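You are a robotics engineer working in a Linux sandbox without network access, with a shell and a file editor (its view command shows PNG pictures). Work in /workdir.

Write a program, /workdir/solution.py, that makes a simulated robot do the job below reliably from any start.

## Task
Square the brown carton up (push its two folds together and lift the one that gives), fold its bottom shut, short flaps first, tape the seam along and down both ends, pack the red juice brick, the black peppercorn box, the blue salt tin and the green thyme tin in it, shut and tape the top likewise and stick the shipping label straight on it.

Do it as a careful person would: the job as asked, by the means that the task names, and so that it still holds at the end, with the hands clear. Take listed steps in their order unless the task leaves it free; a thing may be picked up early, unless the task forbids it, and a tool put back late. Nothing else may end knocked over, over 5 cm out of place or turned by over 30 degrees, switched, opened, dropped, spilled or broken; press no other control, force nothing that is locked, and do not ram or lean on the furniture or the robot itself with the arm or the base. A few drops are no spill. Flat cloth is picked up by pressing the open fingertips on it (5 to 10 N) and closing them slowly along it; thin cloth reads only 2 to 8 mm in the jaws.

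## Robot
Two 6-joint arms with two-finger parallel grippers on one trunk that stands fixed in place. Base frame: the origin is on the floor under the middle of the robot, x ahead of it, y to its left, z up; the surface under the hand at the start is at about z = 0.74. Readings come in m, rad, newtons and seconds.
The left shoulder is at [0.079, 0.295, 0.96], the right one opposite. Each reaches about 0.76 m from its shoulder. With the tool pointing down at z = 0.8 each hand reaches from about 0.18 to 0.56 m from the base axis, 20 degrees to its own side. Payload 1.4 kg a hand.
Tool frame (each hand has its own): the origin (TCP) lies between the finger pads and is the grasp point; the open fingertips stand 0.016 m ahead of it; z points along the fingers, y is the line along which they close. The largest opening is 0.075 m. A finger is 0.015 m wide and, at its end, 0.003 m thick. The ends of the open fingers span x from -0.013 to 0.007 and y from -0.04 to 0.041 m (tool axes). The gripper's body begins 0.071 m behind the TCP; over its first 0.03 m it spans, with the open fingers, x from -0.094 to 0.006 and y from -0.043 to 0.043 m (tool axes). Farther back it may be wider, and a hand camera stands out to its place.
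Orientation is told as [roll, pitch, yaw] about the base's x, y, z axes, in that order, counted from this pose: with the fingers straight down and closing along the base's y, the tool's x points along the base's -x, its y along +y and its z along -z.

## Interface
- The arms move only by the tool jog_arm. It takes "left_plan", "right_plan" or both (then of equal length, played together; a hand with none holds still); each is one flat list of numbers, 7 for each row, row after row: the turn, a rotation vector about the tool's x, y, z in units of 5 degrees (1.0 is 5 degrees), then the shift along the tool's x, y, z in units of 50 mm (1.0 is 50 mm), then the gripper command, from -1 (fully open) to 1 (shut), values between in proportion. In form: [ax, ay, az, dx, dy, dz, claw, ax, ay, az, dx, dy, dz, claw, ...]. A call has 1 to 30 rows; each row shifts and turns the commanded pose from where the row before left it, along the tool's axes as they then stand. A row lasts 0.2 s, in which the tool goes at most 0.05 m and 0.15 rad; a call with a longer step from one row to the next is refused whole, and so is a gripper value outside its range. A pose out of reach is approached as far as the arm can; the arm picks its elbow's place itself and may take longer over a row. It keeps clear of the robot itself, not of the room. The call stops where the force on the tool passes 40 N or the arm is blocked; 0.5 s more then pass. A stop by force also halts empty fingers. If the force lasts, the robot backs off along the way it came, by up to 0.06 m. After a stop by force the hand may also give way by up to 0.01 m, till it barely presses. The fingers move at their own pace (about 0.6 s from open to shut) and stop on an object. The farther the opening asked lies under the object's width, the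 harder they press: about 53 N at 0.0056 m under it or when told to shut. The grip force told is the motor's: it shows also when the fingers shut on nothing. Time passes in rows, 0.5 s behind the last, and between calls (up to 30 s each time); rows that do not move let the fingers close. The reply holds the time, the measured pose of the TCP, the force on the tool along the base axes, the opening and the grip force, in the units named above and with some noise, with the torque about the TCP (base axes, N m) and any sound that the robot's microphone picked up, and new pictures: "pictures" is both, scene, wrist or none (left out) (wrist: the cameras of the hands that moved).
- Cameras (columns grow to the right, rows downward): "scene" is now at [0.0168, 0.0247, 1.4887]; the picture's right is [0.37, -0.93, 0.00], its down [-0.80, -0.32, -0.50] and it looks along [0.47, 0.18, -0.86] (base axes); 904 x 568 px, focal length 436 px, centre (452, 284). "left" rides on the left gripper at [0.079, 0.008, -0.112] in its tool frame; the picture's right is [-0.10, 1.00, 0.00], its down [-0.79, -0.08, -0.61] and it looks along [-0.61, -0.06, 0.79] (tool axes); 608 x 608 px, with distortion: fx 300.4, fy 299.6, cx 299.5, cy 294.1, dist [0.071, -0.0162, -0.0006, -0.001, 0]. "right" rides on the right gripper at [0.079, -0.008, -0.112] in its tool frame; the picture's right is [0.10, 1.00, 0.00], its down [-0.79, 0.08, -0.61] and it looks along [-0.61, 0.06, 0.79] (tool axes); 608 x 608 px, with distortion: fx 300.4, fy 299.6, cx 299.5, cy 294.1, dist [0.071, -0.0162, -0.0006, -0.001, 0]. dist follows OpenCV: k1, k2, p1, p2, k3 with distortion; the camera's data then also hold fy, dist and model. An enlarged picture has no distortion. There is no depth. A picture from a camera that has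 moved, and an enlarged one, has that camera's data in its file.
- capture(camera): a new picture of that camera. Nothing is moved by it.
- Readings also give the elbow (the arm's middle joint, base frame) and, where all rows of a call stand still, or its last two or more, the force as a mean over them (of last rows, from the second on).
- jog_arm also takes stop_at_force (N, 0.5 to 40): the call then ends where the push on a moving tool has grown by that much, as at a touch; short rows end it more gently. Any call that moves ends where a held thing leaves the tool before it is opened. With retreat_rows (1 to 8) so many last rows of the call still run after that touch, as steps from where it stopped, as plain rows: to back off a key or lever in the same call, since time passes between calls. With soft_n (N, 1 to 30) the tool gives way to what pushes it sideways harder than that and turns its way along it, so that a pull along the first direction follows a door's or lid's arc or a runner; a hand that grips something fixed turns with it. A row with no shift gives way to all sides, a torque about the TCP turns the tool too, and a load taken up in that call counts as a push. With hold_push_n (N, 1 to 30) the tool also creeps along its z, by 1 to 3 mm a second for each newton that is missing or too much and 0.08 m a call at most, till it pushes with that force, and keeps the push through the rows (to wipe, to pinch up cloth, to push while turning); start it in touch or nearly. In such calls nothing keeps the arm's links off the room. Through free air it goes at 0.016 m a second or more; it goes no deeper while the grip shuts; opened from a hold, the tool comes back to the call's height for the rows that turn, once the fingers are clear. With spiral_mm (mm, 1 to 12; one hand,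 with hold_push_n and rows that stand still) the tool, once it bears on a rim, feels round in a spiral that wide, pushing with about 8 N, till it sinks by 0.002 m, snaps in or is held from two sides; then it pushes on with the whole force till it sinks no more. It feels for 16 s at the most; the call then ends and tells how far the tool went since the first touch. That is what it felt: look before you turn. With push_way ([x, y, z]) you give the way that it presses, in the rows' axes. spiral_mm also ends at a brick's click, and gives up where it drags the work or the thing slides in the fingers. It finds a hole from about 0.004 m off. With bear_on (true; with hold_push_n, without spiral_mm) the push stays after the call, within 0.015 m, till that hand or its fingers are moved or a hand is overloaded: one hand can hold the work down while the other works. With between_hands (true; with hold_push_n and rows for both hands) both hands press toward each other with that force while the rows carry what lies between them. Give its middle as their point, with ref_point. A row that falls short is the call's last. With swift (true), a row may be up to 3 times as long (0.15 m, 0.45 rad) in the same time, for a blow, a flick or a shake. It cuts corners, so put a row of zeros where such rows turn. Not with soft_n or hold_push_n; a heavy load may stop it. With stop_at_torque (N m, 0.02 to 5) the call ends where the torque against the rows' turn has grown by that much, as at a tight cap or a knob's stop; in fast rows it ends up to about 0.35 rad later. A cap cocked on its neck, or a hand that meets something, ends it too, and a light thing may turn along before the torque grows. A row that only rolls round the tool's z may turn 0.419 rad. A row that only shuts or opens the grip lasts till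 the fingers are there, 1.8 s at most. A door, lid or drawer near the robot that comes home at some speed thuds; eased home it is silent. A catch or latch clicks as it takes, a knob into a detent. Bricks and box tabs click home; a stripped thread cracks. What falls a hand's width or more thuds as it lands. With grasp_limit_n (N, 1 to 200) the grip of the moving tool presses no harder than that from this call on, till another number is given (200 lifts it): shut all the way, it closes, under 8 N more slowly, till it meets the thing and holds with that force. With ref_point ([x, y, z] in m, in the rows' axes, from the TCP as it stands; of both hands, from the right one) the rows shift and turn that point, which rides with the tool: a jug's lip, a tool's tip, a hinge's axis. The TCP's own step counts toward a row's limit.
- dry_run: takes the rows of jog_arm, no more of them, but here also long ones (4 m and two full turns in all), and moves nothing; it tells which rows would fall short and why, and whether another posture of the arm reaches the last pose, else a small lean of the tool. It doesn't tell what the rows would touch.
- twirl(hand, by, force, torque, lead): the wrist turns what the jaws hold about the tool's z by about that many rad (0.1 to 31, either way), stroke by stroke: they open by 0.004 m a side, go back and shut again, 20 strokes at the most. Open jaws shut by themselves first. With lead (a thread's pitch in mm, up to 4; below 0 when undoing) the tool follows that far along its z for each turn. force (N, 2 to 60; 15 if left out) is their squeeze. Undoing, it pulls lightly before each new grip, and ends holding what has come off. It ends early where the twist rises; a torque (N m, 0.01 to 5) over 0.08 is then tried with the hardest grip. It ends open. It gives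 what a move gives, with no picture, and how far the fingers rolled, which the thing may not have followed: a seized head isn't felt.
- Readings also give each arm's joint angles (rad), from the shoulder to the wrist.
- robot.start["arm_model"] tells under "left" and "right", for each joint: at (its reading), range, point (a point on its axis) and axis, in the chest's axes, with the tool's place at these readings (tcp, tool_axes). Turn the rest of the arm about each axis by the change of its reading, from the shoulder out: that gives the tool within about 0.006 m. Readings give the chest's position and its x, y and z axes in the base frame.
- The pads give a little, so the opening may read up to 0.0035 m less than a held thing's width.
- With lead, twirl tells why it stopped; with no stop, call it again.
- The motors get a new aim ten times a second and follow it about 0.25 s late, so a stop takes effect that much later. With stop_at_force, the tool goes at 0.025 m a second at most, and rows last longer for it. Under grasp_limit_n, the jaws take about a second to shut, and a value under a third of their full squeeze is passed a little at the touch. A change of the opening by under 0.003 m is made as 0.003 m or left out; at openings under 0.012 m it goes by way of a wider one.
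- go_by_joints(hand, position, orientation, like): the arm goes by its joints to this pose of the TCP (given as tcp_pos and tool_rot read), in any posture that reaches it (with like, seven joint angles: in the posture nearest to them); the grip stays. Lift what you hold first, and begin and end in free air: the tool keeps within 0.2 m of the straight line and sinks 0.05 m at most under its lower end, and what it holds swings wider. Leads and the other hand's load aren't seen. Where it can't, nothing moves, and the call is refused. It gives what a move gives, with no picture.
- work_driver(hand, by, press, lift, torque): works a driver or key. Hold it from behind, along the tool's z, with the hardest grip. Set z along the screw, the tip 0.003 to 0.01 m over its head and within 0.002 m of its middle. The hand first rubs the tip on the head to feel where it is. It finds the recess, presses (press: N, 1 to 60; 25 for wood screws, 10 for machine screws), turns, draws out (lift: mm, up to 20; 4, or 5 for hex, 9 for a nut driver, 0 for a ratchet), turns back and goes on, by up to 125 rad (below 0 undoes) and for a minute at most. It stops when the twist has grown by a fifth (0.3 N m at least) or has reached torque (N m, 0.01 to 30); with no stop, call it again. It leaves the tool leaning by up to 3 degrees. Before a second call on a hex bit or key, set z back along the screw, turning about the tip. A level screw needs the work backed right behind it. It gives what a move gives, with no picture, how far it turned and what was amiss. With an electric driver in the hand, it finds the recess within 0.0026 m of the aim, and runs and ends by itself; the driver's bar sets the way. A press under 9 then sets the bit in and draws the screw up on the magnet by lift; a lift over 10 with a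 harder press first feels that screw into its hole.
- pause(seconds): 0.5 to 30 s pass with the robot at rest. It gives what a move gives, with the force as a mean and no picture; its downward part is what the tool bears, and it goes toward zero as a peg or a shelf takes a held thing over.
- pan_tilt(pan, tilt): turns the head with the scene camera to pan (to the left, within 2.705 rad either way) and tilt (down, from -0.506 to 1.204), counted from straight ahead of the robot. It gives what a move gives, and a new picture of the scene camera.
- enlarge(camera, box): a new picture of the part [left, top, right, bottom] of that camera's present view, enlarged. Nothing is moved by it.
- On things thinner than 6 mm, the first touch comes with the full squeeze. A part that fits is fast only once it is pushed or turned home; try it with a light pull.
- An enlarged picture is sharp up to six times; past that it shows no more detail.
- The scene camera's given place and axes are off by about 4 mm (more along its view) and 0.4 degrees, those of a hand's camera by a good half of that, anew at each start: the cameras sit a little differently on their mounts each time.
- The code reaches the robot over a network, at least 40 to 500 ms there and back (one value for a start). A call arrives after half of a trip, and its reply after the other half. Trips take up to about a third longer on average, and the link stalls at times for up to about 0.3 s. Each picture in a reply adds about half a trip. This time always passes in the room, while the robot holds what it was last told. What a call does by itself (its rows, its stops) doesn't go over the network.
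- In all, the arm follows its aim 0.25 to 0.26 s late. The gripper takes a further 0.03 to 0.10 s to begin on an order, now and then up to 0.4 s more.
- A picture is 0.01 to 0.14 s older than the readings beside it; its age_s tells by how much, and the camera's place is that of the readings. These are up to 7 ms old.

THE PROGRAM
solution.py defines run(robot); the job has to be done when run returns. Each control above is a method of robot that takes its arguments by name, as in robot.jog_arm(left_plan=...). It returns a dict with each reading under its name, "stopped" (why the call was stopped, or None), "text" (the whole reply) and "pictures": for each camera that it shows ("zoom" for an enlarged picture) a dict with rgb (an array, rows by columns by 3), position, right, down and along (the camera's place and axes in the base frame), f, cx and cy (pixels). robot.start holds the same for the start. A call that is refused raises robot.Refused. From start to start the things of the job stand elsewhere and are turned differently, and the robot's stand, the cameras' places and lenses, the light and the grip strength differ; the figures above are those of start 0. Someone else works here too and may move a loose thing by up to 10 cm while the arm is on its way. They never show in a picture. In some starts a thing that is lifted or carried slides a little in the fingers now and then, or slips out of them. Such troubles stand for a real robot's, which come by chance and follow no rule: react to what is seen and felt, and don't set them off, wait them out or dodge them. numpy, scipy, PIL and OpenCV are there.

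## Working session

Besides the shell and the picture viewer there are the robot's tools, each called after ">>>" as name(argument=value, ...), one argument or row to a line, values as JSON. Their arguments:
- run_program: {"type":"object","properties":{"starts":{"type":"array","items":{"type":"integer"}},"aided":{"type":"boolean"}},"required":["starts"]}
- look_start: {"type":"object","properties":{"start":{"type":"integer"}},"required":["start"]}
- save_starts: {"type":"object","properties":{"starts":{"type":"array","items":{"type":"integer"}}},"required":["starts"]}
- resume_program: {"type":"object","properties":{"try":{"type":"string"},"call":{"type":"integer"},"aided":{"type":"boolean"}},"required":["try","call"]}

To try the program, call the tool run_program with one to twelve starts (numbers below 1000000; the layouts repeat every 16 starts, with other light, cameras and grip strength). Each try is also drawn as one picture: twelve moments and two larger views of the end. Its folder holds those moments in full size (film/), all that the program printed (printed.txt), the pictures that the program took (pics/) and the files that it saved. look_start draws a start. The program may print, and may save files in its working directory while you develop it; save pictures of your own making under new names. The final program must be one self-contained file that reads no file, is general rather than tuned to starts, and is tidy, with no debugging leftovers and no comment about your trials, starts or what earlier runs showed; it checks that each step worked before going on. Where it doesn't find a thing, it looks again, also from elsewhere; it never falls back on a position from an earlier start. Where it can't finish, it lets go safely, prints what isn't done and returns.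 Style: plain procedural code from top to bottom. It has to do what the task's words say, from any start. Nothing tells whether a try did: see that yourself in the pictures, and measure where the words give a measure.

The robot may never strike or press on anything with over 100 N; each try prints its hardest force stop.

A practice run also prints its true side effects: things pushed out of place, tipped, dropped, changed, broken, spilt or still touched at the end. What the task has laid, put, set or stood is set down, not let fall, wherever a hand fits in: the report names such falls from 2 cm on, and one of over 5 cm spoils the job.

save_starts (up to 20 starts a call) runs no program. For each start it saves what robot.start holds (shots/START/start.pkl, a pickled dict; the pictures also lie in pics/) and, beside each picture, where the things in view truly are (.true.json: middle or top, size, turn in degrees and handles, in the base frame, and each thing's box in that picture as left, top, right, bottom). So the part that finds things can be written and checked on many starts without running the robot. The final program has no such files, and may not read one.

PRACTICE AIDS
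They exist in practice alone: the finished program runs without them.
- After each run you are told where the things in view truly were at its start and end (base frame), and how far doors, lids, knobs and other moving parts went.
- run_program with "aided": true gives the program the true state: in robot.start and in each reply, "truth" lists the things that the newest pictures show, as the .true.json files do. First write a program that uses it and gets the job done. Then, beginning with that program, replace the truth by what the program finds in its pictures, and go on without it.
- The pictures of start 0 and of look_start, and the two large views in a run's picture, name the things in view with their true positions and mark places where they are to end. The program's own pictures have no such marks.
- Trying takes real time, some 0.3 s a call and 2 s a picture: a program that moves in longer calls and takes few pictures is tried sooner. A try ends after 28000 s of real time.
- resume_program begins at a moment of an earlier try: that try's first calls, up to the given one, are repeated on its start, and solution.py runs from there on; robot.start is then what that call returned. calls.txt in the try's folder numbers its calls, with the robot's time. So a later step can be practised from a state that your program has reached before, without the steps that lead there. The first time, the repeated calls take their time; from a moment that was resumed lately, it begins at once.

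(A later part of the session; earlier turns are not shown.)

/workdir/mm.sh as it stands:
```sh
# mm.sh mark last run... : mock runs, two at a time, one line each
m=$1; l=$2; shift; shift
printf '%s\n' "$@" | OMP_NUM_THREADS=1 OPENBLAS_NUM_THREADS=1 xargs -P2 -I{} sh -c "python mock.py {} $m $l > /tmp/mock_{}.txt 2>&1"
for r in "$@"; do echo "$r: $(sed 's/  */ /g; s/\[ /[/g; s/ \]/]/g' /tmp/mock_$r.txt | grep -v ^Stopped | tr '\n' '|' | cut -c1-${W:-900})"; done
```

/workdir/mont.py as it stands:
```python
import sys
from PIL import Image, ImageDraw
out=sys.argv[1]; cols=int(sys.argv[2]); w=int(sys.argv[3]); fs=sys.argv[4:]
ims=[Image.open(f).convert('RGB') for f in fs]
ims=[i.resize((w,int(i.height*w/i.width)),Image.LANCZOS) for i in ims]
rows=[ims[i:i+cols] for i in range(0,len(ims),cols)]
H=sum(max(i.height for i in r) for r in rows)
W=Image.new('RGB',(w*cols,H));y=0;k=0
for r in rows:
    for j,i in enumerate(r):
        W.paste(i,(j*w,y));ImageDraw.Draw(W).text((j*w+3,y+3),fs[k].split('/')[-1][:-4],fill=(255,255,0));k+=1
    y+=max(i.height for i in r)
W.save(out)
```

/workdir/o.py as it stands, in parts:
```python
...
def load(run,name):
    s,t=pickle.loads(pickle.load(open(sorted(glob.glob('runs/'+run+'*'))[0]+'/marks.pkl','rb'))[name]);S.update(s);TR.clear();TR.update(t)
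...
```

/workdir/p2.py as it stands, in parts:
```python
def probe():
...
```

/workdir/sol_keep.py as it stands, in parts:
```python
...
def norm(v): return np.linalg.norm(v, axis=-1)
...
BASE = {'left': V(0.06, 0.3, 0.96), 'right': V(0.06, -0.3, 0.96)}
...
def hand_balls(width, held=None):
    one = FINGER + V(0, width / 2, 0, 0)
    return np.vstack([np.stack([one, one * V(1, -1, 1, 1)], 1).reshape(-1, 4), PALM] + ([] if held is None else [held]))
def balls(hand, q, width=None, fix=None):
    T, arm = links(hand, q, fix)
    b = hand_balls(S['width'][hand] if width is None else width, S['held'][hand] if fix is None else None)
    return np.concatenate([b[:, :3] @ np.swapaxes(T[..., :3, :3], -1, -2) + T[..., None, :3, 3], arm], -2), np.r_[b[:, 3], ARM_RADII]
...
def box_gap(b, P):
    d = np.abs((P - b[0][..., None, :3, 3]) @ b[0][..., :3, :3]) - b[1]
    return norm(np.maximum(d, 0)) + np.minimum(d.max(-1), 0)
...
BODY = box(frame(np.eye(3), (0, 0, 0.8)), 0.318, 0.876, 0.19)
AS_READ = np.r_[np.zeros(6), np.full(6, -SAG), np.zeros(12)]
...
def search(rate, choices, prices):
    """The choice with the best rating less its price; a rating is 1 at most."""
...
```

```bash
cd /workdir && cat > x71.py <<'E'
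from o import *
out=pickle.load(open('runs/121_start8/probe.pkl','rb'));R=[]
for hand,Ts,q,g,text in out:
    m=re.search(r"\(row (\d+): ([^;]*); short by ([\d.]+)",text)
    if m and 'body' not in m[2] or m and int(m[1])<7 and False: print('other',text[:150]);continue
    k=int(m[1])-6 if m else None
    if k is not None and k<1: print('early',hand,np.round(Ts[0][:3,3],3),text[:140]);continue
    kk=24 if k is None else k
    Pn,r=balls(hand,q[kk],0.05,AS_READ);d=box_gap(BODY,Pn)-r;i=d.argmin()
    R.append((hand,k,g[kk],i,Pn[i],Ts[kk],q[kk]))
hit=[r for r in R if r[1] is not None];print(len(R),len(hit))
for i in sorted({r[3] for r in R}):
    a=[r[2] for r in hit if r[3]==i];b=[r[2] for r in R if r[3]==i and r[1] is None]
    print(i,len(a),np.round(np.percentile(a,[0,50,100])*1e3) if a else '', 'free',len(b),np.round(min(b)*1e3) if b else '')
for r in sorted(hit,key=lambda r:-r[2])[:25]: print(r[0],round(r[2],3),r[3],np.round(r[4],3),np.round(r[5][:3,3],3),np.round(r[6],2))
E
python x71.py
```

```text
early right [ 0.204 -0.331  0.82 ] right hand would fall short: row 6, 7, 8, 9, 10, 11, 12, 13, 14, 15, 16, 17, 18, 19, 20, 21, 22, 23, 24, 25, 26, 27, 28, 29, 30 (row 6: the 
early left [0.212 0.354 0.817] left hand would fall short: row 6, 7, 8, 9, 10, 11, 12, 13, 14, 15, 16, 17, 18, 19, 20, 21, 22, 23, 24, 25, 26, 27, 28, 29, 30 (row 6: the a
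early left [0.196 0.291 0.852] left hand would fall short: row 6, 7, 8, 9, 10, 11, 12, 13, 14, 15, 16, 17, 18, 19, 20, 21, 22, 23, 24, 25, 26, 27, 28, 29, 30 (row 6: the a
early left [0.22  0.27  0.831] left hand would fall short: row 6, 7, 8, 9, 10, 11, 12, 13, 14, 15, 16, 17, 18, 19, 20, 21, 22, 23, 24, 25, 26, 27, 28, 29, 30 (row 6: the a
576 403
0 14 [-6.  3. 26.] free 1 16.0
1 23 [-11.   3.  16.] free 1 -22.0
2 2 [-0.  1.  1.] free 0 
3 1 [2. 2. 2.] free 0 
4 1 [-11. -11. -11.] free 0 
5 1 [-2. -2. -2.] free 0 
7 1 [-0. -0. -0.] free 1 -19.0
8 11 [-4. -1.  9.] free 0 
9 7 [-5.  1. 21.] free 0 
11 0  free 2 -3.0
12 23 [-12.  -3.  21.] free 1 -6.0
13 18 [-11.  -4.  18.] free 2 -19.0
14 0  free 1 -4.0
15 2 [-7. -5. -2.] free 0 
16 4 [-11.  -1.   2.] free 2 -3.0
17 3 [-5. -5. -3.] free 1 -3.0
18 4 [-11.  -8.  -3.] free 5 -6.0
19 0  free 6 -11.0
20 62 [-18.  -2.  25.] free 10 -20.0
21 48 [-16.  -4.  22.] free 12 -15.0
22 6 [-8. -1.  2.] free 1 -5.0
23 7 [-14.  -2.   2.] free 1 -8.0
24 33 [-17.   3.   9.] free 10 -21.0
25 40 [-18.   1.   9.] free 6 -21.0
26 5 [-6. -3. -2.] free 4 -19.0
27 1 [-8. -8. -8.] free 1 -6.0
28 54 [-21.  -7.   7.] free 101 -22.0
29 0  free 2 13.0
32 15 [-20.   2.   8.] free 0 
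34 11 [-8. -1.  6.] free 0 
35 0  free 1 2.0
37 0  free 1 -15.0
38 3 [-11.  -3.  -0.] free 0 
40 3 [-11.  -2.   3.] free 0 
left 0.026 0 [0.188 0.365 0.821] [0.19  0.34  0.815] [0.11 0.09 2.45 0.81 0.13 0.04]
right 0.025 20 [ 0.139 -0.476  0.905] [ 0.106 -0.478  0.826] [-1.41 -0.13  2.51  0.65  0.05  0.16]
right 0.022 21 [ 0.193 -0.412  0.906] [ 0.222 -0.378  0.833] [-0.54 -0.17  2.51  0.68  0.06  0.12]
left 0.022 20 [0.191 0.39  0.911] [0.22  0.361 0.836] [ 0.44 -0.2   2.53  0.72  0.01 -0.31]
right 0.021 12 [ 0.188 -0.186  0.895] [ 0.19  -0.216  0.843] [ 0.45 -0.14  2.47  0.84  0.05  0.25]
right 0.021 9 [ 0.185 -0.369  0.893] [ 0.202 -0.351  0.86 ] [-0.3  -0.27  2.47  0.9  -0.12  0.35]
right 0.021 21 [ 0.194 -0.413  0.885] [ 0.2   -0.377  0.808] [-0.44 -0.02  2.52  0.66 -0.04 -0.06]
left 0.021 20 [0.194 0.412 0.896] [0.218 0.374 0.823] [ 0.54 -0.11  2.51  0.67 -0.08 -0.07]
right 0.018 13 [ 0.173 -0.457  0.907] [ 0.2   -0.442  0.855] [-0.71 -0.4   2.59  0.6  -0.04 -0.19]
right 0.017 13 [ 0.183 -0.372  0.901] [ 0.204 -0.349  0.85 ] [-0.39 -0.23  2.49  0.85 -0.02  0.34]
right 0.016 1 [ 0.178 -0.369  0.861] [ 0.192 -0.348  0.854] [-0.26 -0.13  2.42  0.96 -0.14  0.28]
right 0.015 20 [ 0.186 -0.257  0.904] [ 0.196 -0.294  0.828] [ 0.12 -0.21  2.58  0.77  0.01 -0.28]
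left 0.009 8 [0.144 0.452 0.886] [0.168 0.44  0.854] [ 0.88 -0.23  2.46  0.79  0.05 -0.09]
right 0.009 24 [ 0.181 -0.167  0.847] [ 0.234 -0.184  0.744] [ 0.59  0.37  2.39  0.63  0.22 -1.88]
left 0.009 25 [0.181 0.133 0.847] [0.266 0.171 0.777] [-0.89  0.38  2.28  0.71  0.19  1.61]
right 0.008 24 [ 0.18  -0.104  0.828] [ 0.252 -0.101  0.735] [ 0.77  0.36  2.46  0.23  0.29 -1.68]
left 0.008 24 [0.18  0.342 0.855] [0.226 0.266 0.779] [ 0.26  0.19  2.56  0.69 -0.17 -1.7 ]
left 0.008 32 [0.184 0.154 0.86 ] [0.274 0.201 0.776] [-0.83  0.3   2.43  0.57  0.28  1.72]
left 0.007 25 [ 0.179 -0.038  0.849] [0.258 0.002 0.773] [-1.11  0.57  1.89  0.63  0.03  1.08]
left 0.007 32 [0.183 0.    0.859] [0.274 0.028 0.767] [-1.1   0.59  1.93  0.69  0.14  1.5 ]
right 0.007 12 [ 0.14  -0.453  0.887] [ 0.105 -0.466  0.839] [-1.2  -0.14  2.46  0.77 -0.1   0.02]
right 0.007 25 [ 0.179 -0.433  0.813] [ 0.268 -0.412  0.739] [-0.81  0.39  2.47  0.41  0.17  1.82]
right 0.007 24 [ 0.179 -0.132  0.83 ] [ 0.246 -0.188  0.751] [ 0.75  0.27  2.5   0.4  -0.01 -1.3 ]
right 0.007 24 [ 0.179 -0.032  0.832] [ 0.262 -0.098  0.783] [ 1.09  0.6   1.95  0.85 -0.27 -1.05]
right 0.007 28 [ 0.186 -0.008  0.855] [ 0.24  -0.137  0.772] [ 0.85  0.49  2.1   0.94 -0.37  1.88]
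```

```bash
cd /workdir && cat > x72.py <<'E'
from o import *
from scipy.optimize import minimize
out=pickle.load(open('runs/121_start8/probe.pkl','rb'));R=[]
for hand,Ts,q,g,text in out:
    m=re.search(r"\(row (\d+): ([^;]*); short by ([\d.]+)",text)
    k=int(m[1])-6 if m else None
    if k is not None and k<1: continue
    kk=24 if k is None else k
    P_,r=balls(hand,q[kk],0.05,AS_READ);n=len(r)-10
    sh=(norm(P_[:n,None]-np.array(list(BASE.values())))-r[:n,None]-0.068).min(); own=(norm(P_[:n,None]-P_[None,n:n+3])-r[:n,None]-0.05).min()
    R.append((k is not None,g[kk],Ts[kk],sh,own,q[kk],hand))
hit=np.array([r[0] for r in R]);g=np.array([r[1] for r in R]);T=np.array([r[2] for r in R]);sh=np.array([r[3] for r in R]);own=np.array([r[4] for r in R]);Q=np.array([r[5] for r in R])
odd=hit&(g>0.0095);print(np.round(np.c_[g,sh,own,Q[:,1],Q[:,2],Q[:,3]][odd],3))
print('own<0.03 free',np.round(np.sort(own[~hit])[:10],3),'hit by box',np.round(np.sort(own[hit&(g<0.003)])[:20],3))
use=~odd&(own>0.02)
def model(x,T):
    B=np.vstack([hand_balls(0.05)]);
    ex=np.array([(x[0],s*x[1],z,0) for s in (1,-1) for z in (x[2],x[3])]+[(x[4],s*x[5],x[6],0) for s in (1,-1)])
    B=np.vstack([B,ex]);Pn=B[:,:3]@np.swapaxes(T[:,:3,:3],1,2)+T[:,None,:3,3]
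    return (box_gap(BODY,Pn)-B[:,3]).min(-1)
def cost(x):
    m=model(x,T);return np.sum(np.where(m>0,8*m,-m)[use&hit])+np.sum(np.maximum(-m,0)[use&~hit])
x=minimize(cost,[-0.097,0.045,-0.088,-0.118,0.1,0.015,-0.13],method='Nelder-Mead',options=dict(maxiter=3000,xatol=1e-4)).x;print(np.round(x,4))
for m in (g,model(x,T),model([-0.098,0.047,-0.087,-0.118,0.085,0,-0.138],T)):
    print(np.round(np.percentile(m[use&hit],[0,10,50,90,97,100])*1e3,1))
E
python x72.py; for s in 192 195 197 203; do grep -h "'self'" runs/120_start$s/log.txt | grep -o "chose.*" | sed -E "s/.*(chose [a-z]+).*'self': \(\(([-0-9.]+)\).*/\2/" | sort -n | head -5 | tr '\n' ' '; echo; done
```

```text
[[ 0.021 -0.002  0.064 -0.141  2.466  0.842]
 [ 0.021 -0.005  0.062 -0.268  2.473  0.902]
 [ 0.016 -0.001  0.052 -0.126  2.422  0.955]
 [ 0.015 -0.023  0.073 -0.215  2.584  0.771]
 [ 0.017 -0.005  0.066 -0.23   2.492  0.855]
 [ 0.025 -0.001  0.09  -0.13   2.512  0.648]
 [ 0.022 -0.007  0.084 -0.166  2.513  0.68 ]
 [ 0.021 -0.009  0.086 -0.02   2.522  0.663]
 [ 0.018 -0.011  0.095 -0.403  2.592  0.6  ]
 [ 0.021 -0.007  0.085 -0.108  2.513  0.671]
 [ 0.022 -0.002  0.085 -0.203  2.525  0.719]
 [ 0.026 -0.007  0.064  0.093  2.453  0.813]]
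own<0.03 free [0.079 0.088 0.092 0.093 0.094 0.096 0.102 0.103 0.104 0.106] hit by box [0.038 0.041 0.048 0.051 0.063 0.065 0.065 0.066 0.067 0.068 0.068 0.069 0.07  0.073 0.074 0.075 0.075 0.077 0.077 0.078]
[-0.0942  0.0514 -0.0852 -0.07    0.1016  0.0142 -0.1468]
[-21.3 -11.6  -2.3   4.2   6.9   9. ]
[-27.8 -13.7  -2.8   2.3   3.6   9. ]
[-31.2 -13.1  -3.4   2.9   4.2   9. ]
-0.113 -0.102 -0.098 -0.084 -0.079 
-0.133 -0.131 -0.131 -0.127 -0.126 
-0.116 -0.11 -0.102 -0.096 -0.096 
-0.114 -0.107 -0.057 -0.054 -0.05 
```

```bash
cd /workdir && cat src/f_fold.py; grep -n "rest=" src/*.py | cut -c1-120; grep -n "balls(" src/b_see.py src/e_gun.py | cut -c1-200
```

```text
# ---- carrying the carton by a flap
def upper_end(K): return int(K[2, 2] > 0)
def carton_path(K, goal):
    """The carton's frames on its way between two places, lifted only if it is to be tipped, and a rating of the room that it has."""
    shape = S['skew'], S['flaps']
    tipped = norm(K[2, :3] - goal[2, :3]) > 0.5; swung = [shifted(goal, sway * goal[:3, 1]) for sway in (-0.04, 0.04) if tipped and abs(goal[2, 2]) > 0.7]
    path = [K] + [shifted(resting(between(K, goal, t), *shape), (0.02 if tipped else 0.002) * Z) for t in np.linspace(0, 1, 7)] + [goal]
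    return path, min([clearance(panels(T, *shape)) for T in path[2::2] + swung] + [inside(at(goal, CORNERS * V(0.065, 0.04, 0.03)))]) / 0.02
def landing(goal):
    """This frame for the carton, or one beside it that is wholly on the table if the carton is tipped on its way there."""
    tipped = norm(S['K'][2, :3] - goal[2, :3]) > 0.5
    return shifted(goal, tipped * max(0.005 - inside(at(goal, CORNERS * V(LENGTH, WIDTH, HEIGHT) / 2)), 0) * S['at']['table'][:3, 0])
def carry_ways(goal, end):
    """The best pinch of each hand on each flap of one end, for the carton's way to this frame."""
    K = S['K']; skew, flaps = S['skew'], S['flaps']; goal = landing(goal); boards = panels(np.eye(4), skew, flaps); path, room = carton_path(K, goal)
    frames = np.array([K] + path + [goal]); moving = stages([(T, skew, flaps) for T in frames])
    for k in range(4 + 4 * end, 8 + 4 * end):
        F, half = boards[k]
        def way(*how):
            T = pinch(half[0], *how); back = shifted(T, -0.05 * T[:3, 2])
            return F @ np.array([back] + [T] * len(path) + [back])
        options = ways(way, (1, -1), (45, 60, 30, 75, 15, 90, 0, 105, -15), (0, 0.025, 0.05), (1, -1))
        for hand in HANDS:
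            poses, rating = pick(hand, frames, options, 0.012, width=0.03, skip=['arm'], carton=moving[:k] + moving[k + 1:])
            yield poses, min(room, rating) - 0.1 * (flaps[end, k % 4] > -20 * D) - 0.3 * (flaps[end, k % 4] > 15 * D) - 5 * (flaps[end, k % 4] > 56 * D) - 0.4 * S['missed'].count(k), hand, k
def move_carton(goal, end):
    """Pinch a flap of one end, and carry the carton to this frame."""
    (near, grip, *way, down, off), _, hand, flap = best(max(carry_ways(goal, end), key=lambda w: w[1]))[0]
    P('  move', hand, np.round(goal[:3, 3], 3), round(heading(goal[:3, 0]) / D), round(_, 2))  # dev
    S['missed'].append(flap); pinch_flap(hand, near, grip); S['missed'] = []; go(hand, *way); feel_flap(hand); go(hand, down, speed=0.05); servo(hand, down, limit=5); jaws(hand, 0.03)
    loc(np.eye(4), 'down')  # dev
    set_carton(landing(goal), S['skew'], S['flaps']); go(hand, off, speed=0.06)
def bring(goal, slack=1):
    """Bring the standing carton into this frame, unless it is there within so many times the usual."""
    def there(k=1): return S['K'][2, 2] * goal[2, 2] > 0.7 and norm((S['K'] - goal)[:3, 3]) < 0.02 * k and norm((S['K'] - goal)[:3, 0]) < 7 * D * k
    if not there(slack): persist(lambda: move_carton(goal, upper_end(goal)), lambda: measure(4, 6) and there(), 4)
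def work(step, done, strict=False):
    """Do a step on the standing carton, which is first brought back to its spot if it has drifted far, or if a try has failed."""
    tries = iter(((2, 0), (0.6, -0.7), (1, -0.7), (1, -0.7)))
    def placed_step():
        slack, least = next(tries)
        if S['flaps'][upper_end(S['K'])].min() < 56 * D: attempt(bring, S['spot'], slack)
        S['least'] = least; step()
    persist(placed_step, done, 4, strict)
def standing(x, y, turn, end):
    """The frame of the carton standing with this end up."""
    return resting(frame(rz(turn) @ rx(np.pi * (1 - end)), V(x, y, 1)), S['skew'], S['flaps'])
# ---- folding the flaps of the upper end
def hinge(K, i, way=1):
    """The frame at the middle of an upper flap's hinge: z up, and x inward, or outward for the other way."""
    T, half = panels(K, S['skew'])[i]
    return frame(rz(heading(-way * T[:3, 2])), T[:3, 3] + half[1] * Z)
def on_flap(angle, pitch, roll, camera, side, r, width):
    """The pose, in a hinge's frame, in which the outer finger's pad bears on the flap at this angle; the fingers lean inward by pitch, along the hinge by roll."""
    R = ry(-pitch * D) @ rx(roll * D) @ aim_axes(0, 0, camera * D)
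    return frame(R, r * V(np.sin(angle), 0, np.cos(angle)) + BOARD / 2 * V(-np.cos(angle), 0, np.sin(angle)) + side * Y + np.sign(R[0, 1]) * R[:, 1] * width / 2)
def sweep(hand, K, i, states, width, r, pitches, rolls, sides, other=None, away=V(-0.04, 0, 0.07), sense=1, room=0.008):
    """The best way for this hand's outer pad to follow an upper flap through these states of the flaps, and its rating."""
    angles = np.array([sense * f[upper_end(K), i] for f in states]); angles[0] -= 9 * D
    def way(pitch, roll, side, camera):
        T = [on_flap(a, p, roll, camera, side, r, width) for a, p in zip(angles, np.interp(angles, angles[[0, -1]], pitch))]
        return [shifted(T[0], V(-0.03, 0, 0.015))] + T + [shifted(T[-1], away)]
    moving = stages([(K, S['skew'], f) for f in [states[0], *states, states[-1]]])
    return pick(hand, hinge(K, i, sense), ways(way, pitches, rolls, sides, (90, -90)), room, width=width, touch=['carton'], tips=12, skip=['arm'] * (other is None), carton=moving,
                other=None if other is None else ik(OTHER[hand], other)[0])
def sides(K, flaps): return sorted(flaps, key=lambda i: -hinge(K, i)[1, 3])
def states(flaps, end, which, *rows): return [turned(flaps, end, dict(zip(which, np.array(row) * D))) for row in rows]
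def follow(K, jobs, steps, hold=None, sense=1):
    """Let each hand lead its flap through these states, harder while it lags; a job is the flap, the way, the jaws' opening and the force."""
    end = upper_end(K)
    for k, f in enumerate(steps):
        inward = {hand: hinge(K, i, sense)[:3, :3] @ V(np.cos(f[end, i]), 0, -sense * np.sin(f[end, i])) for hand, (i, *_) in jobs.items()}; more = dict.fromkeys(jobs, 0)
        for _ in range(4):
            aims = {}
            for hand, (i, W, width, force) in jobs.items():
                F = inward[hand] * (min(force, 1 + 2 * k) + more[hand]); aims[hand] = bear(hand, W[k + 1], F, -np.sign(W[k + 1][:3, 1] @ inward[hand]) * Y * width / 2)
                if hold is not None: aims[OTHER[hand]] = bear(OTHER[hand], hold, -F * V(1, 1, 0) - 7 * Z)
            play(aims, 0.07)
            loc(K, 'fold')  # dev
            lags = {hand: dot(W[k + 1][:3, 3] - tip(hand), inward[hand]) for hand, (_, W, *_) in jobs.items()}
            if max(lags.values()) < 0.012: break
            more = {hand: more[hand] + 3 * (lags[hand] > 0.012) for hand in jobs}
        if max(lags.values()) > 0.02: raise Failed('a flap is stuck')
def long_flaps(end, degrees): return some_flaps(end, (0, 2), degrees)
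def ends(K): return sorted((1, 3), key=lambda i: hinge(K, i)[0, 3])
ROLLS = (0, 15, -15, 30, -30, 45, -45)
# How a pinched short flap goes on under the outer finger from half shut: its angle, the fingers' pitch and their opening.
PRESSES = [[(angle, -54 + (last + 54) * part, width) for angle, part, width in ((64, 0.33, 0.018), (76, 0.67, 0.028), (88, 1, 0.035))] for last in (0, -15, -30)]
def crease_way(hand, K, flaps, i, other=None):
    """The best way for this hand to pinch an upper flap and turn it halfway in, and then to press a short flap down or to leave a long one."""
    end = upper_end(K); short = i % 2; first = [(a, -a, 0) for a in np.linspace(min(flaps[end, i] / D, 45), 54 if short else 58, 5 + 3 * (flaps[end, i] < -20 * D))]
    endings = PRESSES if short else [[(last, -last, 0)] for last in (74, 70, 66, 62)]
    def clear_of(T): return shifted(T, 0.042 * unit(unit(T[:3, 3] * V(1, 0, 1)) - T[:3, 2] / 2))
    def way(roll, side, camera, k):
        T = [on_flap(angle * D, pitch, roll, camera, side, 0.056, width) for angle, pitch, width in first + endings[k]]
        return [clear_of(T[0])] + T + [shifted(T[-1], V(-0.02, 0, 0.075)) if short else clear_of(T[-1])]
    moving = stages([(K, S['skew'], turned(flaps, end, {i: angle * D})) for angle, *_ in [first[0], *first, *endings[0], [42 if short else 66]]])
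    rolls, sides = (ROLLS + (60, -60), (0, 0.02, -0.02, 0.04, -0.04)) if short else ((70, -70, 65, -65, 60, -60, 50, -50, 40, -40), (0.088, -0.088, 0.078, -0.078))
    poses, prices, which = ways(way, rolls, sides, (90, -90), range(len(endings))); options = poses, prices + (not short) * 0.0012 * (np.arange(len(poses)) % 4), which
    return pick(hand, hinge(K, i), options, 0.012, width=0.035 if short else 0.01, touch=['carton'], tips=12, skip=['arm'] * (other is None), other=other, carton=moving)
def pinch_flap(hand, near, grip, width=0.04): travel(hand, near, width); go(hand, grip, speed=0.06); servo(hand, grip, limit=4); grab_flap(hand)
def turn_flap(hand, i, way, lever):
    """Turn a pinched upper flap along this way, pressing the carton on the table so far inward of the hinge."""
    for T in way:
        point = at(inv(T), at(hinge(S['K'], i), lever, 0, 0)); force = min(7, 0.16 / np.abs(give(hand, ik(hand, T)[0], Z, point)).max())
        if attempt(push, hand, T, -force * Z, point=point): push(hand, T, -0.6 * force * Z, point=point)
        feel_flap(hand)
        loc(S['K'], 'turn')  # dev
def press_down(hand, T, forces, **kw):
    """Press the fingertips down to this pose, harder while they stay above it."""
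    for force in forces:
        push(hand, T, -force * Z, **kw)
        loc(S['K'], 'press')  # dev
        if tip(hand)[2] - T[2, 3] < 0.007: return
def set_flaps(angles): set_carton(S['K'], S['skew'], turned(S['flaps'], upper_end(S['K']), {i: a * D for i, a in angles.items()}))
def crease(i):
    """Fold a short upper flap in with one hand, and let it spring back to about half shut."""
    way, _, hand = best(max([(*crease_way(hand, S['K'], S['flaps'], i), hand) for hand in HANDS], key=lambda w: w[1]))[0]
    pinch_flap(hand, *way[:2]); turn_flap(hand, i, way[2:-4], 0.04)
    for T, (_, _, width) in zip(way[-4:-1], PRESSES[0]): press_down(hand, T, (5, 8, 11), widths={hand: width})
    play({hand: bear(hand, way[-2:-5:-1])}, 0.08); go(hand, way[-1]); set_flaps({i: 45})
def pressing_way(K, i, r, steps, L):
    """The right hand's way over a long flap, onto it at r from its hinge, down with it and off it, through five states of the flaps and clear of these poses of the left hand."""
    angle = steps[0][upper_end(K), i]; on, flat = r * V(np.sin(angle), 0, np.cos(angle)) + 0.002 * Z, V(r, 0, 0.002)
    def way(side, lean, toward, camera): return [tool(lean, toward, camera, p + side * Y) for p in (on + 0.035 * Z, on, flat, flat, V(r - 0.02, 0, 0.07))]
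    options = ways(way, (0, 0.025, -0.025, 0.05, -0.05), (8, 18, 28), range(0, 360, 45), (0, 90, -90, 180)); options[1].reshape(5, 3, 8, 4)[:, 2, :, 3] += 0.005
    return pick('right', hinge(K, i), options, 0.012, width=0, touch=['carton'], other=ik('left', L)[0], carton=stages([(K, S['skew'], f) for f in steps]))
def long_flap_ways(K, flaps, i, other=None):
    """The left hand's way to turn a long flap halfway in, and the right hand's ways to press it flat and, before that, to hold the opposite one down if it is folded."""
    end = upper_end(K); k = (i + 2) % 4; now, opposite = flaps[end, [i, k]] / D
    L, rating = crease_way('left', K, turned(flaps, end, {k: 80 * D} if opposite > 20 else {}), i, other); yield L, rating
    last = np.arccos(unit(at(inv(hinge(K, i)), L[-2][:3, 3]) * V(1, 0, 1))[2]) / D
    yield pressing_way(K, i, 0.056, states(flaps, end, [i], [last], [last], [90], [90], [44]), L[-2:])
    if opposite > 20: yield pressing_way(K, k, 0.046, states(flaps, end, (i, k), (now, opposite), (now, opposite), (now, 90), (last, 90), (last, 60)), L[1:-1:2])
def press_on(R, force):
    travel('right', R[0], 0); servo('right', between(R[0], R[1], 0.6)); push('right', R[1], -force * Z)
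def press_off(R): play({'right': bear('right', R[[1, -1]], np.outer((-2, 0), Z))}, 0.06)
def fold_long_flap(i, L, R, opposite=None, leave=None):
    """Turn a long flap halfway in with the left hand; let the right hand leave the flaps that it holds, and press this one flat."""
    lever = 0.02 if S['flaps'][upper_end(S['K']), i] < -20 * D else 0.05; pinch_flap('left', *L[:2])
    if opposite is not None: press_on(opposite, 1); push('right', between(*opposite[1:3], 0.6), -5 * Z); press_down('right', opposite[2], (9, 12))
    turn_flap('left', i, L[2:-2], lever); set_flaps({i: 58})
    if leave is not None: go('right', leave)
    turn_flap('left', i, L[-2:-1], lever); set_flaps({i: 66})
    if opposite is not None: press_off(opposite)
    press_on(R, 6)
    loc(S['K'], 'both')  # dev
    push('left', L[-2], 0 * Z); jaws('left', 0.014); go('left', L[-1]); press_down('right', R[2], (13, 17, 21)); press_off(R); set_flaps({i: 44, 1: 87, 3: 87})
def locking_ways(K, flaps):
    """The right hand's way down with the far short flap, the left hand's with the near one, and the ways with the left long flap."""
    end = upper_end(K); near, far = ends(K); long = sides(K, (0, 2))[0]; a, b = flaps[end, [near, far]] / D
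    steps = states(flaps, end, (near, far), (a, b), (65, b + 3), (80, b + 10), (92, 68), (92, 82), (92, 92))
    way = np.sign(hinge(K, far)[:3, 1] @ hinge(K, long)[:3, 0]); later = states(steps[-1], end, [long], [20], [40], [60])
    R, rating = sweep('right', K, far, steps + later, 0.075, 0.067, [(p, 0) for p in (0, -15)], -way * V(20, 25, 15), way * V(0.034, 0.028), away=0.1 * Z, room=0.004); yield R, rating, steps
    yield sweep('left', K, near, steps, 0.03, 0.05, [(p, p) for p in (45, 55, 35)], ROLLS, way * V(0.012, 0.022), R[4:7])
    yield from long_flap_ways(K, steps[-1], long, ik('right', R[-2:])[0])
def lock_short_flaps():
    """Hold both short flaps down with the right hand's open fingers, and fold the left long flap over them."""
    K = S['K']; near, far = ends(K); (R, _, steps), (L, _), (turn, _), (press, _) = best(*locking_ways(K, S['flaps']))
    travel('right', R[0], 0.075); travel('left', L[0], 0.03); servo('right', R[1])
    follow(K, {'left': (near, L, 0.03, 5), 'right': (far, R, 0.075, 3)}, steps)
    push('right', R[-2], -4 * Z); go('left', L[-1]); set_carton(K, S['skew'], steps[-1])
    loc(K, 'held')  # dev
    fold_long_flap(sides(K, (0, 2))[0], turn, press, leave=R[-1])
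def folded(i, least=30):
    end = upper_end(S['K'])
    return measure(3, some_flaps(end, [i], 12)) and S['flaps'][end, i] > least * D
def shut_long_flaps():
    """Fold each long flap that still stands too steep to be caught for taping."""
    for i in sides(S['K'], (0, 2)):
        if S['flaps'][upper_end(S['K']), i] < 36 * D: work(lambda: fold_long_flap(i, *[way for way, _ in best(*long_flap_ways(S['K'], S['flaps'], i))]), lambda: folded(i, 36))
def shut_end():
    """Fold the upper end shut, short flaps first."""
    end = upper_end(S['K']); left = sides(S['K'], (0, 2))[0]
    for i in ends(S['K']): work(lambda: crease(i), lambda: folded(i))
    mark('creased%d' % end)  # dev
    work(lock_short_flaps, lambda: folded(left) and S['flaps'][end, [1, 3]].min() > 75 * D)
    mark('locked%d' % end)  # dev
    shut_long_flaps()
# ---- turning the carton over
def clasp(side, way, along):
    """A pose in the carton's frame with the open fingertips on a long wall; the fingers slant a little toward a heading in that wall."""
    z = V(np.cos(way * D), 0, np.sin(way * D)) * np.sin(14 * D) - side * np.cos(14 * D) * Y
    return frame(axes(z, side * Y), V(along, side * (WIDTH / 2 + BOARD + 0.001), 0.01))
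def tipping_ways(K, spot):
    """The carton's way from this frame to this place, and on over its far end; and each hand's best clasp for that, of which the left one need not turn along."""
    ahead = np.sign(K[0, 0]); square = frame(rz(heading(spot[:3, 0]) - heading(ahead * K[:3, 0])) @ K[:3, :3], V(*spot[:2, 3], K[2, 3]))
    path, room = carton_path(square, resting(square @ frame(ry(-ahead * 90 * D), 0 * Z), S['skew'], S['flaps'])); yield path[-1], room
    for hand, side in zip(HANDS, np.sign(K[1, 1]) * V(1, -1)):
        def way(toward, turns, off):
            T = clasp(side, toward, -0.03 * ahead); W = [frame((G if turns else square)[:3, :3] @ T[:3, :3], at(G, T[:3, 3])) for G in path]
            return [frame(W[0][:3, :3], at(K, T[:3, 3] + side * back * Y)) for back in (off, 0)] + W + [shifted(W[-1], side * off * square[:3, 1])]
        rated = [pick(hand, np.eye(4), ways(way, range(0, 360, 10), [turns], [off]), 0.012, width=0.04, skip=['arm', 'carton']) for turns, off in ((True, 0.03), (False, 0.02))[:1 + (hand == 'left')]]
        yield rated[0] if rated[0][1] > rated[-1][1] - 0.8 else (rated[-1][0], rated[-1][1] - 0.8)
def shove_carton(K, spot):
    """Push the carton along the table, to where both hands can get at its long walls."""
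    choices = [(axis, far, 2 * axis, hand) for far in (0.03, 0.05, 0.07, 0.09) for axis in (*K[:3, :2].T, *-K[:3, :2].T) for hand in HANDS]
    def rate(how):
        G = shifted(K, how[0] * how[1]); yield clearance(panels(G, S['skew'], S['flaps'])) / 0.02
        yield from (rating + 0.8 for _, rating in tipping_ways(G, spot))
        yield shoving_way('carton', *how)[1] + 0.5
    how = make_room(rate, choices, [3 * how[1] for how in choices], K)[0]; S['least'] = -1.1; shove('carton', *how); measure(1, 6)
def tip_over():
    """Take the carton between both hands by its long walls, and lay it on its far end."""
    places = list(itertools.product(np.arange(0.34, 0.52, 0.03), (0, 0.02, -0.02), V(0, 3, -3, 6, -6) * D))
    def rate(T): return (rating for _, rating in tipping_ways(S['K'], T))
    for shoves in range(3):
        spot, rating = make_room(rate, [place(*p) for p in places], [norm(V(x - 0.43, y)) + abs(t) / 2 for x, y, t in places])
        if rating > -0.5 or shoves == 2: break
        shove_carton(S['K'], place(0.37, 0, 0))
    (goal, _), (L, _), (R, _) = best(*tipping_ways(S['K'], spot))
    P('  tip', np.round(spot[:2, 3], 3), rating)  # dev
    def hold(k, force, speed=0.08):
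        F = force * unit((L[k] - R[k])[:3, 3]); play({'left': bear('left', L[k], -F), 'right': bear('right', R[k], F)}, speed)
        loc(np.eye(4), k)  # dev
    travel('left', L[0], 0 if np.allclose(L[0][:3, :3], L[-1][:3, :3]) else 0.04); travel('right', R[0], 0.04)
    for hand, W in zip(HANDS, (L, R)): servo(hand, between(W[0], W[1], 0.5))
    hold(1, 5, 0.03); hold(2, 6, 0.04); hold(2, 9)
    if abs(norm(tip('left') - tip('right')) - WIDTH - 2 * BOARD) > 0.015: raise Failed('the carton is not between the hands')
    for k in range(3, len(L) - 1): hold(k, 9)
    hold(-2, 0, 0.03); play({'left': bear('left', L[-1]), 'right': bear('right', R[-1])}, 0.06)
    set_carton(goal, S['skew'], S['flaps'])
src/a_arm.py:167:def play(ways, speed=0.24, widths=None, rest=0, **kw):
src/b_see.py:38:        P, r = balls(hand, joints(hand), opening(hand)); n = 2 * len(FINGER) if hand == camera else None
```

```bash
cd /workdir && sed -n 1700,1745p runs/120_start233/log.txt | grep -v -E "^(#|left_|lef|sync|   ft|!!)" | cut -c1-260; sed -n 1953,1962p runs/120_start200/log.txt | cut -c1-260;  sed -n 1705,1712p runs/120_start217/log.txt | cut -c1-260; cat src/e_gun.py
```

```text
  chose right [-1, 75, 0, 1] 0.0067 {'reach': ((0.07), 1, [1.4, 0.2, 2.9, -1.5, -1.1, -1.5]), 'carton': ((0.009), 9)}
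  chose left [1, 105, 0, -1] -1.0458 {'reach': ((-0.46), 10, [-0.7, 1.2, 0.2, 2.0, 0.1, -0.2]), 'plate': ((-0.018), 4), 'self': ((-0.105), 0)}
  chose right [1, 105, 0, 1] -1.0176 {'reach': ((-0.18), 2, [1.5, 0.8, 2.3, -0.7, -1.2, -2.2]), 'plate': ((-0.038), 4), 'self': ((-0.126), 0)}
  chose left [-1, 0, 0.025, -1] -1.0938 {'reach': ((-0.94), 0, [-0.3, 1.6, 2.4, -2.5, -1.2, -1.0]), 'table': ((-0.104), 0), 'carton': ((-0.004), 6), 'self': ((-0.03), 4)}
  chose right [1, 0, 0.05, 1] -1.0913 {'reach': ((-0.91), 5, [0.6, 1.3, 2.6, -2.4, 0.8, 1.9]), 'table': ((-0.097), 1), 'plate': ((-0.001), 8), 'carton': ((-0.05), 5), 'self': ((-0.048), 5)}
  move right [ 0.435 -0.045  0.795] -25 0.46
   T down ([0.407, -0.115, 0.795], 154.0, 90) bbf:90 fbf:90 lbf:90 lw:88
       l [0.232 0.357 1.21 ] [-1.1  1.8 -0.1] r [ 0.51  -0.137  0.886] [-0.2  0.4  1.1]
  shares [0.84 0.09]
  == measured 0.84 front wall err [-1.  2. -0.] K [ 0.438 -0.043  0.795] long axis -26.0 skew 88.0 [[90, 90, 90, 90], [0, 0, 2, 0]]
   T  ([0.407, -0.115, 0.795], 154.0, 90) 
MARK s7 771
BEGIN packing 771 1414
STEP placed_step 771 1414
  chose right [1, 120, np.float64(0.09), 1] 0.012 {}
  chose left [(-10, -20), -45, 0.02, 90] -0.008 {'table': ((-0.008), 9), 'arm': ((0.007), 0)}
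TROUBLE the hands cannot reach that
  shares [0.87 0.87]
  == measured 0.87 front wall err [-0.  2. -0.] K [ 0.438 -0.043  0.795] long axis -26.0 skew 87.8 [[90, 90, 90, 90], [0, 0, 2, 0]]
   T  ([0.407, -0.115, 0.795], 154.0, 90) 
STEP placed_step 776 1418
  chose right [1, 120, np.float64(0.09), 1] 0.012 {}
  chose left [(-10, -20), -45, 0.02, 90] -0.0078 {'table': ((-0.008), 9), 'arm': ((0.007), 0)}
TROUBLE the hands cannot reach that
  shares [0.87 0.87]
  == measured 0.87 front wall err [-0.  2. -0.] K [ 0.438 -0.043  0.795] long axis -26.0 skew 87.7 [[90, 90, 90, 90], [0, 0, 2, 0]]
   T  ([0.407, -0.115, 0.795], 154.0, 90) 
STEP placed_step 781 1422
BEGIN packing 878 1481
STEP placed_step 878 1481
  chose right [1, 120, np.float64(0.09), 1] 0.012 {}
  chose left [(-10, -20), -45, 0.02, 90] -0.0012 {'table': ((-0.001), 9), 'arm': ((0.007), 0)}
TROUBLE the hands cannot reach that
#879 t=1482.7 l p=[0.2278 0.3559 1.22  ] F=[ 0.5 -1.8 -0.2] o=0.0416
#880 t=1483.9 r p=[ 0.3103 -0.3781  1.1396] F=[ 0.  -0.1 -0. ] o=0.0518
#881 t=1484.8 l p=[0.2274 0.3562 1.2181] F=[ 1.  -3.  -0.5] o=0.0416
  shares [0.87 0.87]
  == measured 0.87 front wall err [ 1.  0. -0.] K [ 0.433 -0.047  0.795] long axis 154.7 skew 90.0 [[90, 90, 90, 90], [2, 0, 0, 1]]
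BEGIN packing 741 1427
STEP placed_step 741 1427
  chose right [1, 120, np.float64(0.09), 1] 0.012 {}
  chose left [(-10, -20), -45, 0.02, 90] -0.0028 {'table': ((-0.003), 9), 'arm': ((0.004), 0)}
TROUBLE the hands cannot reach that
#742 t=1429.5 l p=[0.2328 0.3512 1.2048] F=[ 0.3 -1.9 -0. ] o=0.0415
#743 t=1431.0 r p=[ 0.3138 -0.3811  1.1454] F=[-0.1  0.   0.2] o=0.0518
#744 t=1432.0 l p=[0.2308 0.3533 1.2056] F=[-1.  -2.   0.9] o=0.0415
# ---- taking things, and the tape gun; its frame has x from the handle toward the roller, and z up where it lies
ROLLER, WEIGHT = V(0.1415, -0.0505, 0), V(0.02, -0.005, 0)
GUN_BALLS = np.array([(*(V(0.0345, 0.0075) + 0.027 * level(a * D)[:2]), 0, 0.035) for a in range(0, 360, 60)] + [(*ROLLER[:2], z, 0.013) for z in (-0.018, 0, 0.018)]
                     + [(0.128, -0.028, z, 0.007) for z in (-0.02, 0, 0.02)] + [(0.1, -0.025, -0.022, 0.012)] + [(x, -0.017, 0, 0.018) for x in (-0.14, -0.11, -0.08, -0.05)])
def take(hand, name, grip, width, size, force):
    """Bring the open hand over a thing, make sure with its camera that the thing is there, and grip it where it is so thick."""
    travel(hand, shifted(S['at'][name] @ grip, 0.08 * Z), width)
    pics = [look(hand)]
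    if not check(name, pics, 0.012, 0.35):
        G, share, kind = find(name, pics, S['at'][name], V(0.04, 0.04))
        if share > SEEN.get(name, 0.6): set_thing(name, G, kind)
        if not 0.3 < share <= SEEN.get(name, 0.6) or norm((G - S['at'][name])[:3, 3]) > 0.012: raise Failed('the %s does not lie as it did' % name)
    T = S['at'][name] @ grip; servo(hand, shifted(T, 0.04 * Z)); go(hand, T, speed=0.06); servo(hand, T, limit=5)
    if tip(hand)[2] - T[2, 3] > 0.006: raise Failed('the hand does not get down on the %s' % name)
    jaws(hand, 0, grasp_limit_n=force)
    if abs(opening(hand) - size) > 0.007: raise Failed('the %s is not in the hand' % name)
    S['taken'][hand] = name, S['at'].pop(name), T; del S['things'][name]
    return T
def release(hand, width):
    S['load'][hand] = S['held'][hand] = S['taken'][hand] = None; jaws(hand, width, grasp_limit_n=200)
def put_back(hand):
    """Set what the hand holds down where it was taken; if it has slipped out, it will have to be searched for."""
    name, G, T = S['taken'][hand]; width = opening(hand)
    if width > 0.008: travel(hand, shifted(T, 0.08 * Z), speed=0.15); go(hand, shifted(T, 0.015 * Z)); servo(hand, shifted(T, 0.004 * Z), limit=5); S['load'][hand] = None; go(hand, T, speed=0.05)
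    release(hand, min(width + 0.024, 0.075)); set_thing(name, G)
    if width > 0.008: go(hand, shifted(T, 0.08 * Z))
# The hand's poses in the gun's frame; in the first, which is for taping, the camera is on the roller's side.
GRIPS = [tool(lean, 0, camera, x, -0.017, 0) @ offset(0, 0, 0.018) for lean, camera, x in ((15, 0, -0.05), (15, 180, -0.06), (0, 180, -0.068), (28, 180, -0.055), (-6, 180, -0.071))]
def gun_reach(grip, *frames):
    options = ways(lambda: [shifted(grip, z * Z) for z in (0.08, 0)])
    return min(pick('right', G, options, 0.015, width=0.045, touch=['table'], skip=['gun', 'arm'])[1] for G in frames)
def take_gun(grip):
    S['grip'] = grip; T = take('right', 'gun', grip, 0.055, 0.021, 200)
    carry('right', inv(grip), GUN_BALLS); S['load']['right'] = 3.8 * Z, at(inv(grip), WEIGHT)
    go('right', shifted(T, 0.08 * Z))
    gun('lifted')  # dev
def move_gun(G):
    """Lay the gun into this frame."""
    def carry_gun():
        take_gun(search(lambda grip: [gun_reach(grip, S['at']['gun'], G)], GRIPS, np.arange(len(GRIPS)) * 0.02)[0])
        S['taken']['right'] = 'gun', G, G @ S['grip']; put_back('right')
    def there():
        park(); locate('gun')
        return norm((S['at']['gun'] - G)[:3, 3]) < 0.012 and norm((S['at']['gun'] - G)[:3, 0]) < 0.15
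    if not np.allclose(G, S['at']['gun']): persist(carry_gun, there)
def gun_spot(ratings, otherwise):
    """The best frame for the gun that leaves the work these ratings; one from which it can't be taken for taping is rated otherwise."""
    now = S['at']['gun']
    def rate(G):
        set_thing('gun', G); boxes = S['things']['gun']
        if G is not now: yield min(clearance(boxes, 'gun'), clearance([(shifted(T, 0.1 * Z), half) for T, half in boxes], 'gun') + 0.02, inside(at(G, ROLLER)) + 0.02) / 0.03
        yield max(gun_reach(GRIPS[0], G), otherwise)
        yield max(gun_reach(grip, now, G) for grip in GRIPS)
        yield max(gun_reach(grip, S['home']['gun'], G) for grip in GRIPS)
        yield from ratings()
    points = spread_over(S['at']['table'] @ offset(0, -0.15, 0.029), V(0.305, 0.28), 0.025)
    spots = [frame(rz(turn * D + heading(p - BASE['right'])), p) @ offset(*-WEIGHT) for p in points if norm(p - BASE['right']) < 0.62 for turn in range(-110, 111, 15)]
    G, rating = search(rate, [now] + spots, [0] + [0.25 - 0.5 * min(norm(at(T, GUN_BALLS[:, :3]) - V(0.43, -0.05, TABLE)).min(), 0.4) for T in spots]); set_thing('gun', now)
    P('  gun spot', np.round(G[:2, 3], 3), round(heading(G[:3, 0]) / D), round(rating, 2), 'ready', round(gun_reach(GRIPS[0], G), 1))  # dev
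    return G
def clear_gun():
    """Lay the gun where it is out of the way while the carton is opened."""
    things = dict(S['things']); del S['things']['gun']; goal, rating, in_the_way = plan_room(opening_rating, *opening_spots())
    for name in in_the_way: del S['things'][name]
    P('  opening', np.round(goal[:2, 3], 3), round(heading(goal[:3, 0]) / D), round(rating, 2), in_the_way)  # dev
    def ratings():
        yield from (r + 1 - rating for r in opening_rating(goal))
        yield sheet_path(sheet(), goal)[1]
    G = gun_spot(ratings, 0.6); S['things'] = things; move_gun(G)
def gun(tag):  # dev
    g=truth().get('red tape gun');G=pose('right')@inv(S['grip']);E=inv(G)
    P('   gun',tag,'off',(np.round(at(E,g['centre'])*1e3),round(g['yaw']-heading(G[:3,0])/D),g['tilt']) if g else None,'F',np.round(felt('right',at(inv(S['grip']),ROLLER)),1),'o',opening('right'))
```

```bash
cd /workdir && cat top.py | head -40; cat mf.sh; python top.py 120_start210:s2 120_start194:s2 120_start200:s2 120_start233:s2 120_start217:s2 120_start201:s2 && python mont.py v/m.png 3 520 v/top0.png v/top1.png v/top2.png v/top3.png v/top4.png v/top5.png
```

```text
from o import *
def top(name):
    im=np.full((640,560,3),255,np.uint8)
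    px=lambda P:np.round(np.stack([(0.4-P[...,1])*400,(0.95-P[...,0])*400],-1)).astype(np.int32)
    im=np.full((500,560,3),255,np.uint8)
    def poly(T,half,col,th=1): cv2.polylines(im,[cv2.convexHull(px(at(T,CORNERS*half)))],True,col,th)
    poly(S['at']['table']@TOP[0],TOP[1],(0,0,0),2)
    for b in S['busy']: poly(*b,(220,200,255))
    for n,g in S['things'].items():
        if n in('table','mast'): continue
        col={'red':(0,0,255),'blu':(255,0,0),'gre':(0,160,0),'bla':(0,0,0),'gun':(0,100,200),'car':(40,120,160)}.get(n[:3],(128,128,128))
        for b in g: poly(*b,col,2 if n in ITEMS else 1)
    for h in HANDS:
        for r in (0.22,0.56): cv2.circle(im,tuple(int(a) for a in px(BASE[h])),int(r*400),(200,200,200),1)
    cv2.imwrite(name,im)
if __name__=='__main__':
    for k,a in enumerate(sys.argv[1:]):
        run,m=a.split(':')
        if m[0]=='m': load(run,'s1'); S.update(pickle.loads(pickle.load(open('/tmp/mark_%s_%s.pkl'%(run,m[1:]),'rb')))[0])
        else: load(run,m)
        top('v/top%d.png'%k)
# mf.sh mark last runs: mock, short
W=${W:-2600} sh mm.sh "$@" | sed 's/low shove [^|]*|//g; s/shove label right [^|]*|/s/g; s/ juice brick\| salt tin\| thyme tin\| peppercorn box//g; s/, 0.5, 0)/)/g; s/9999[0-9]*//g'
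```

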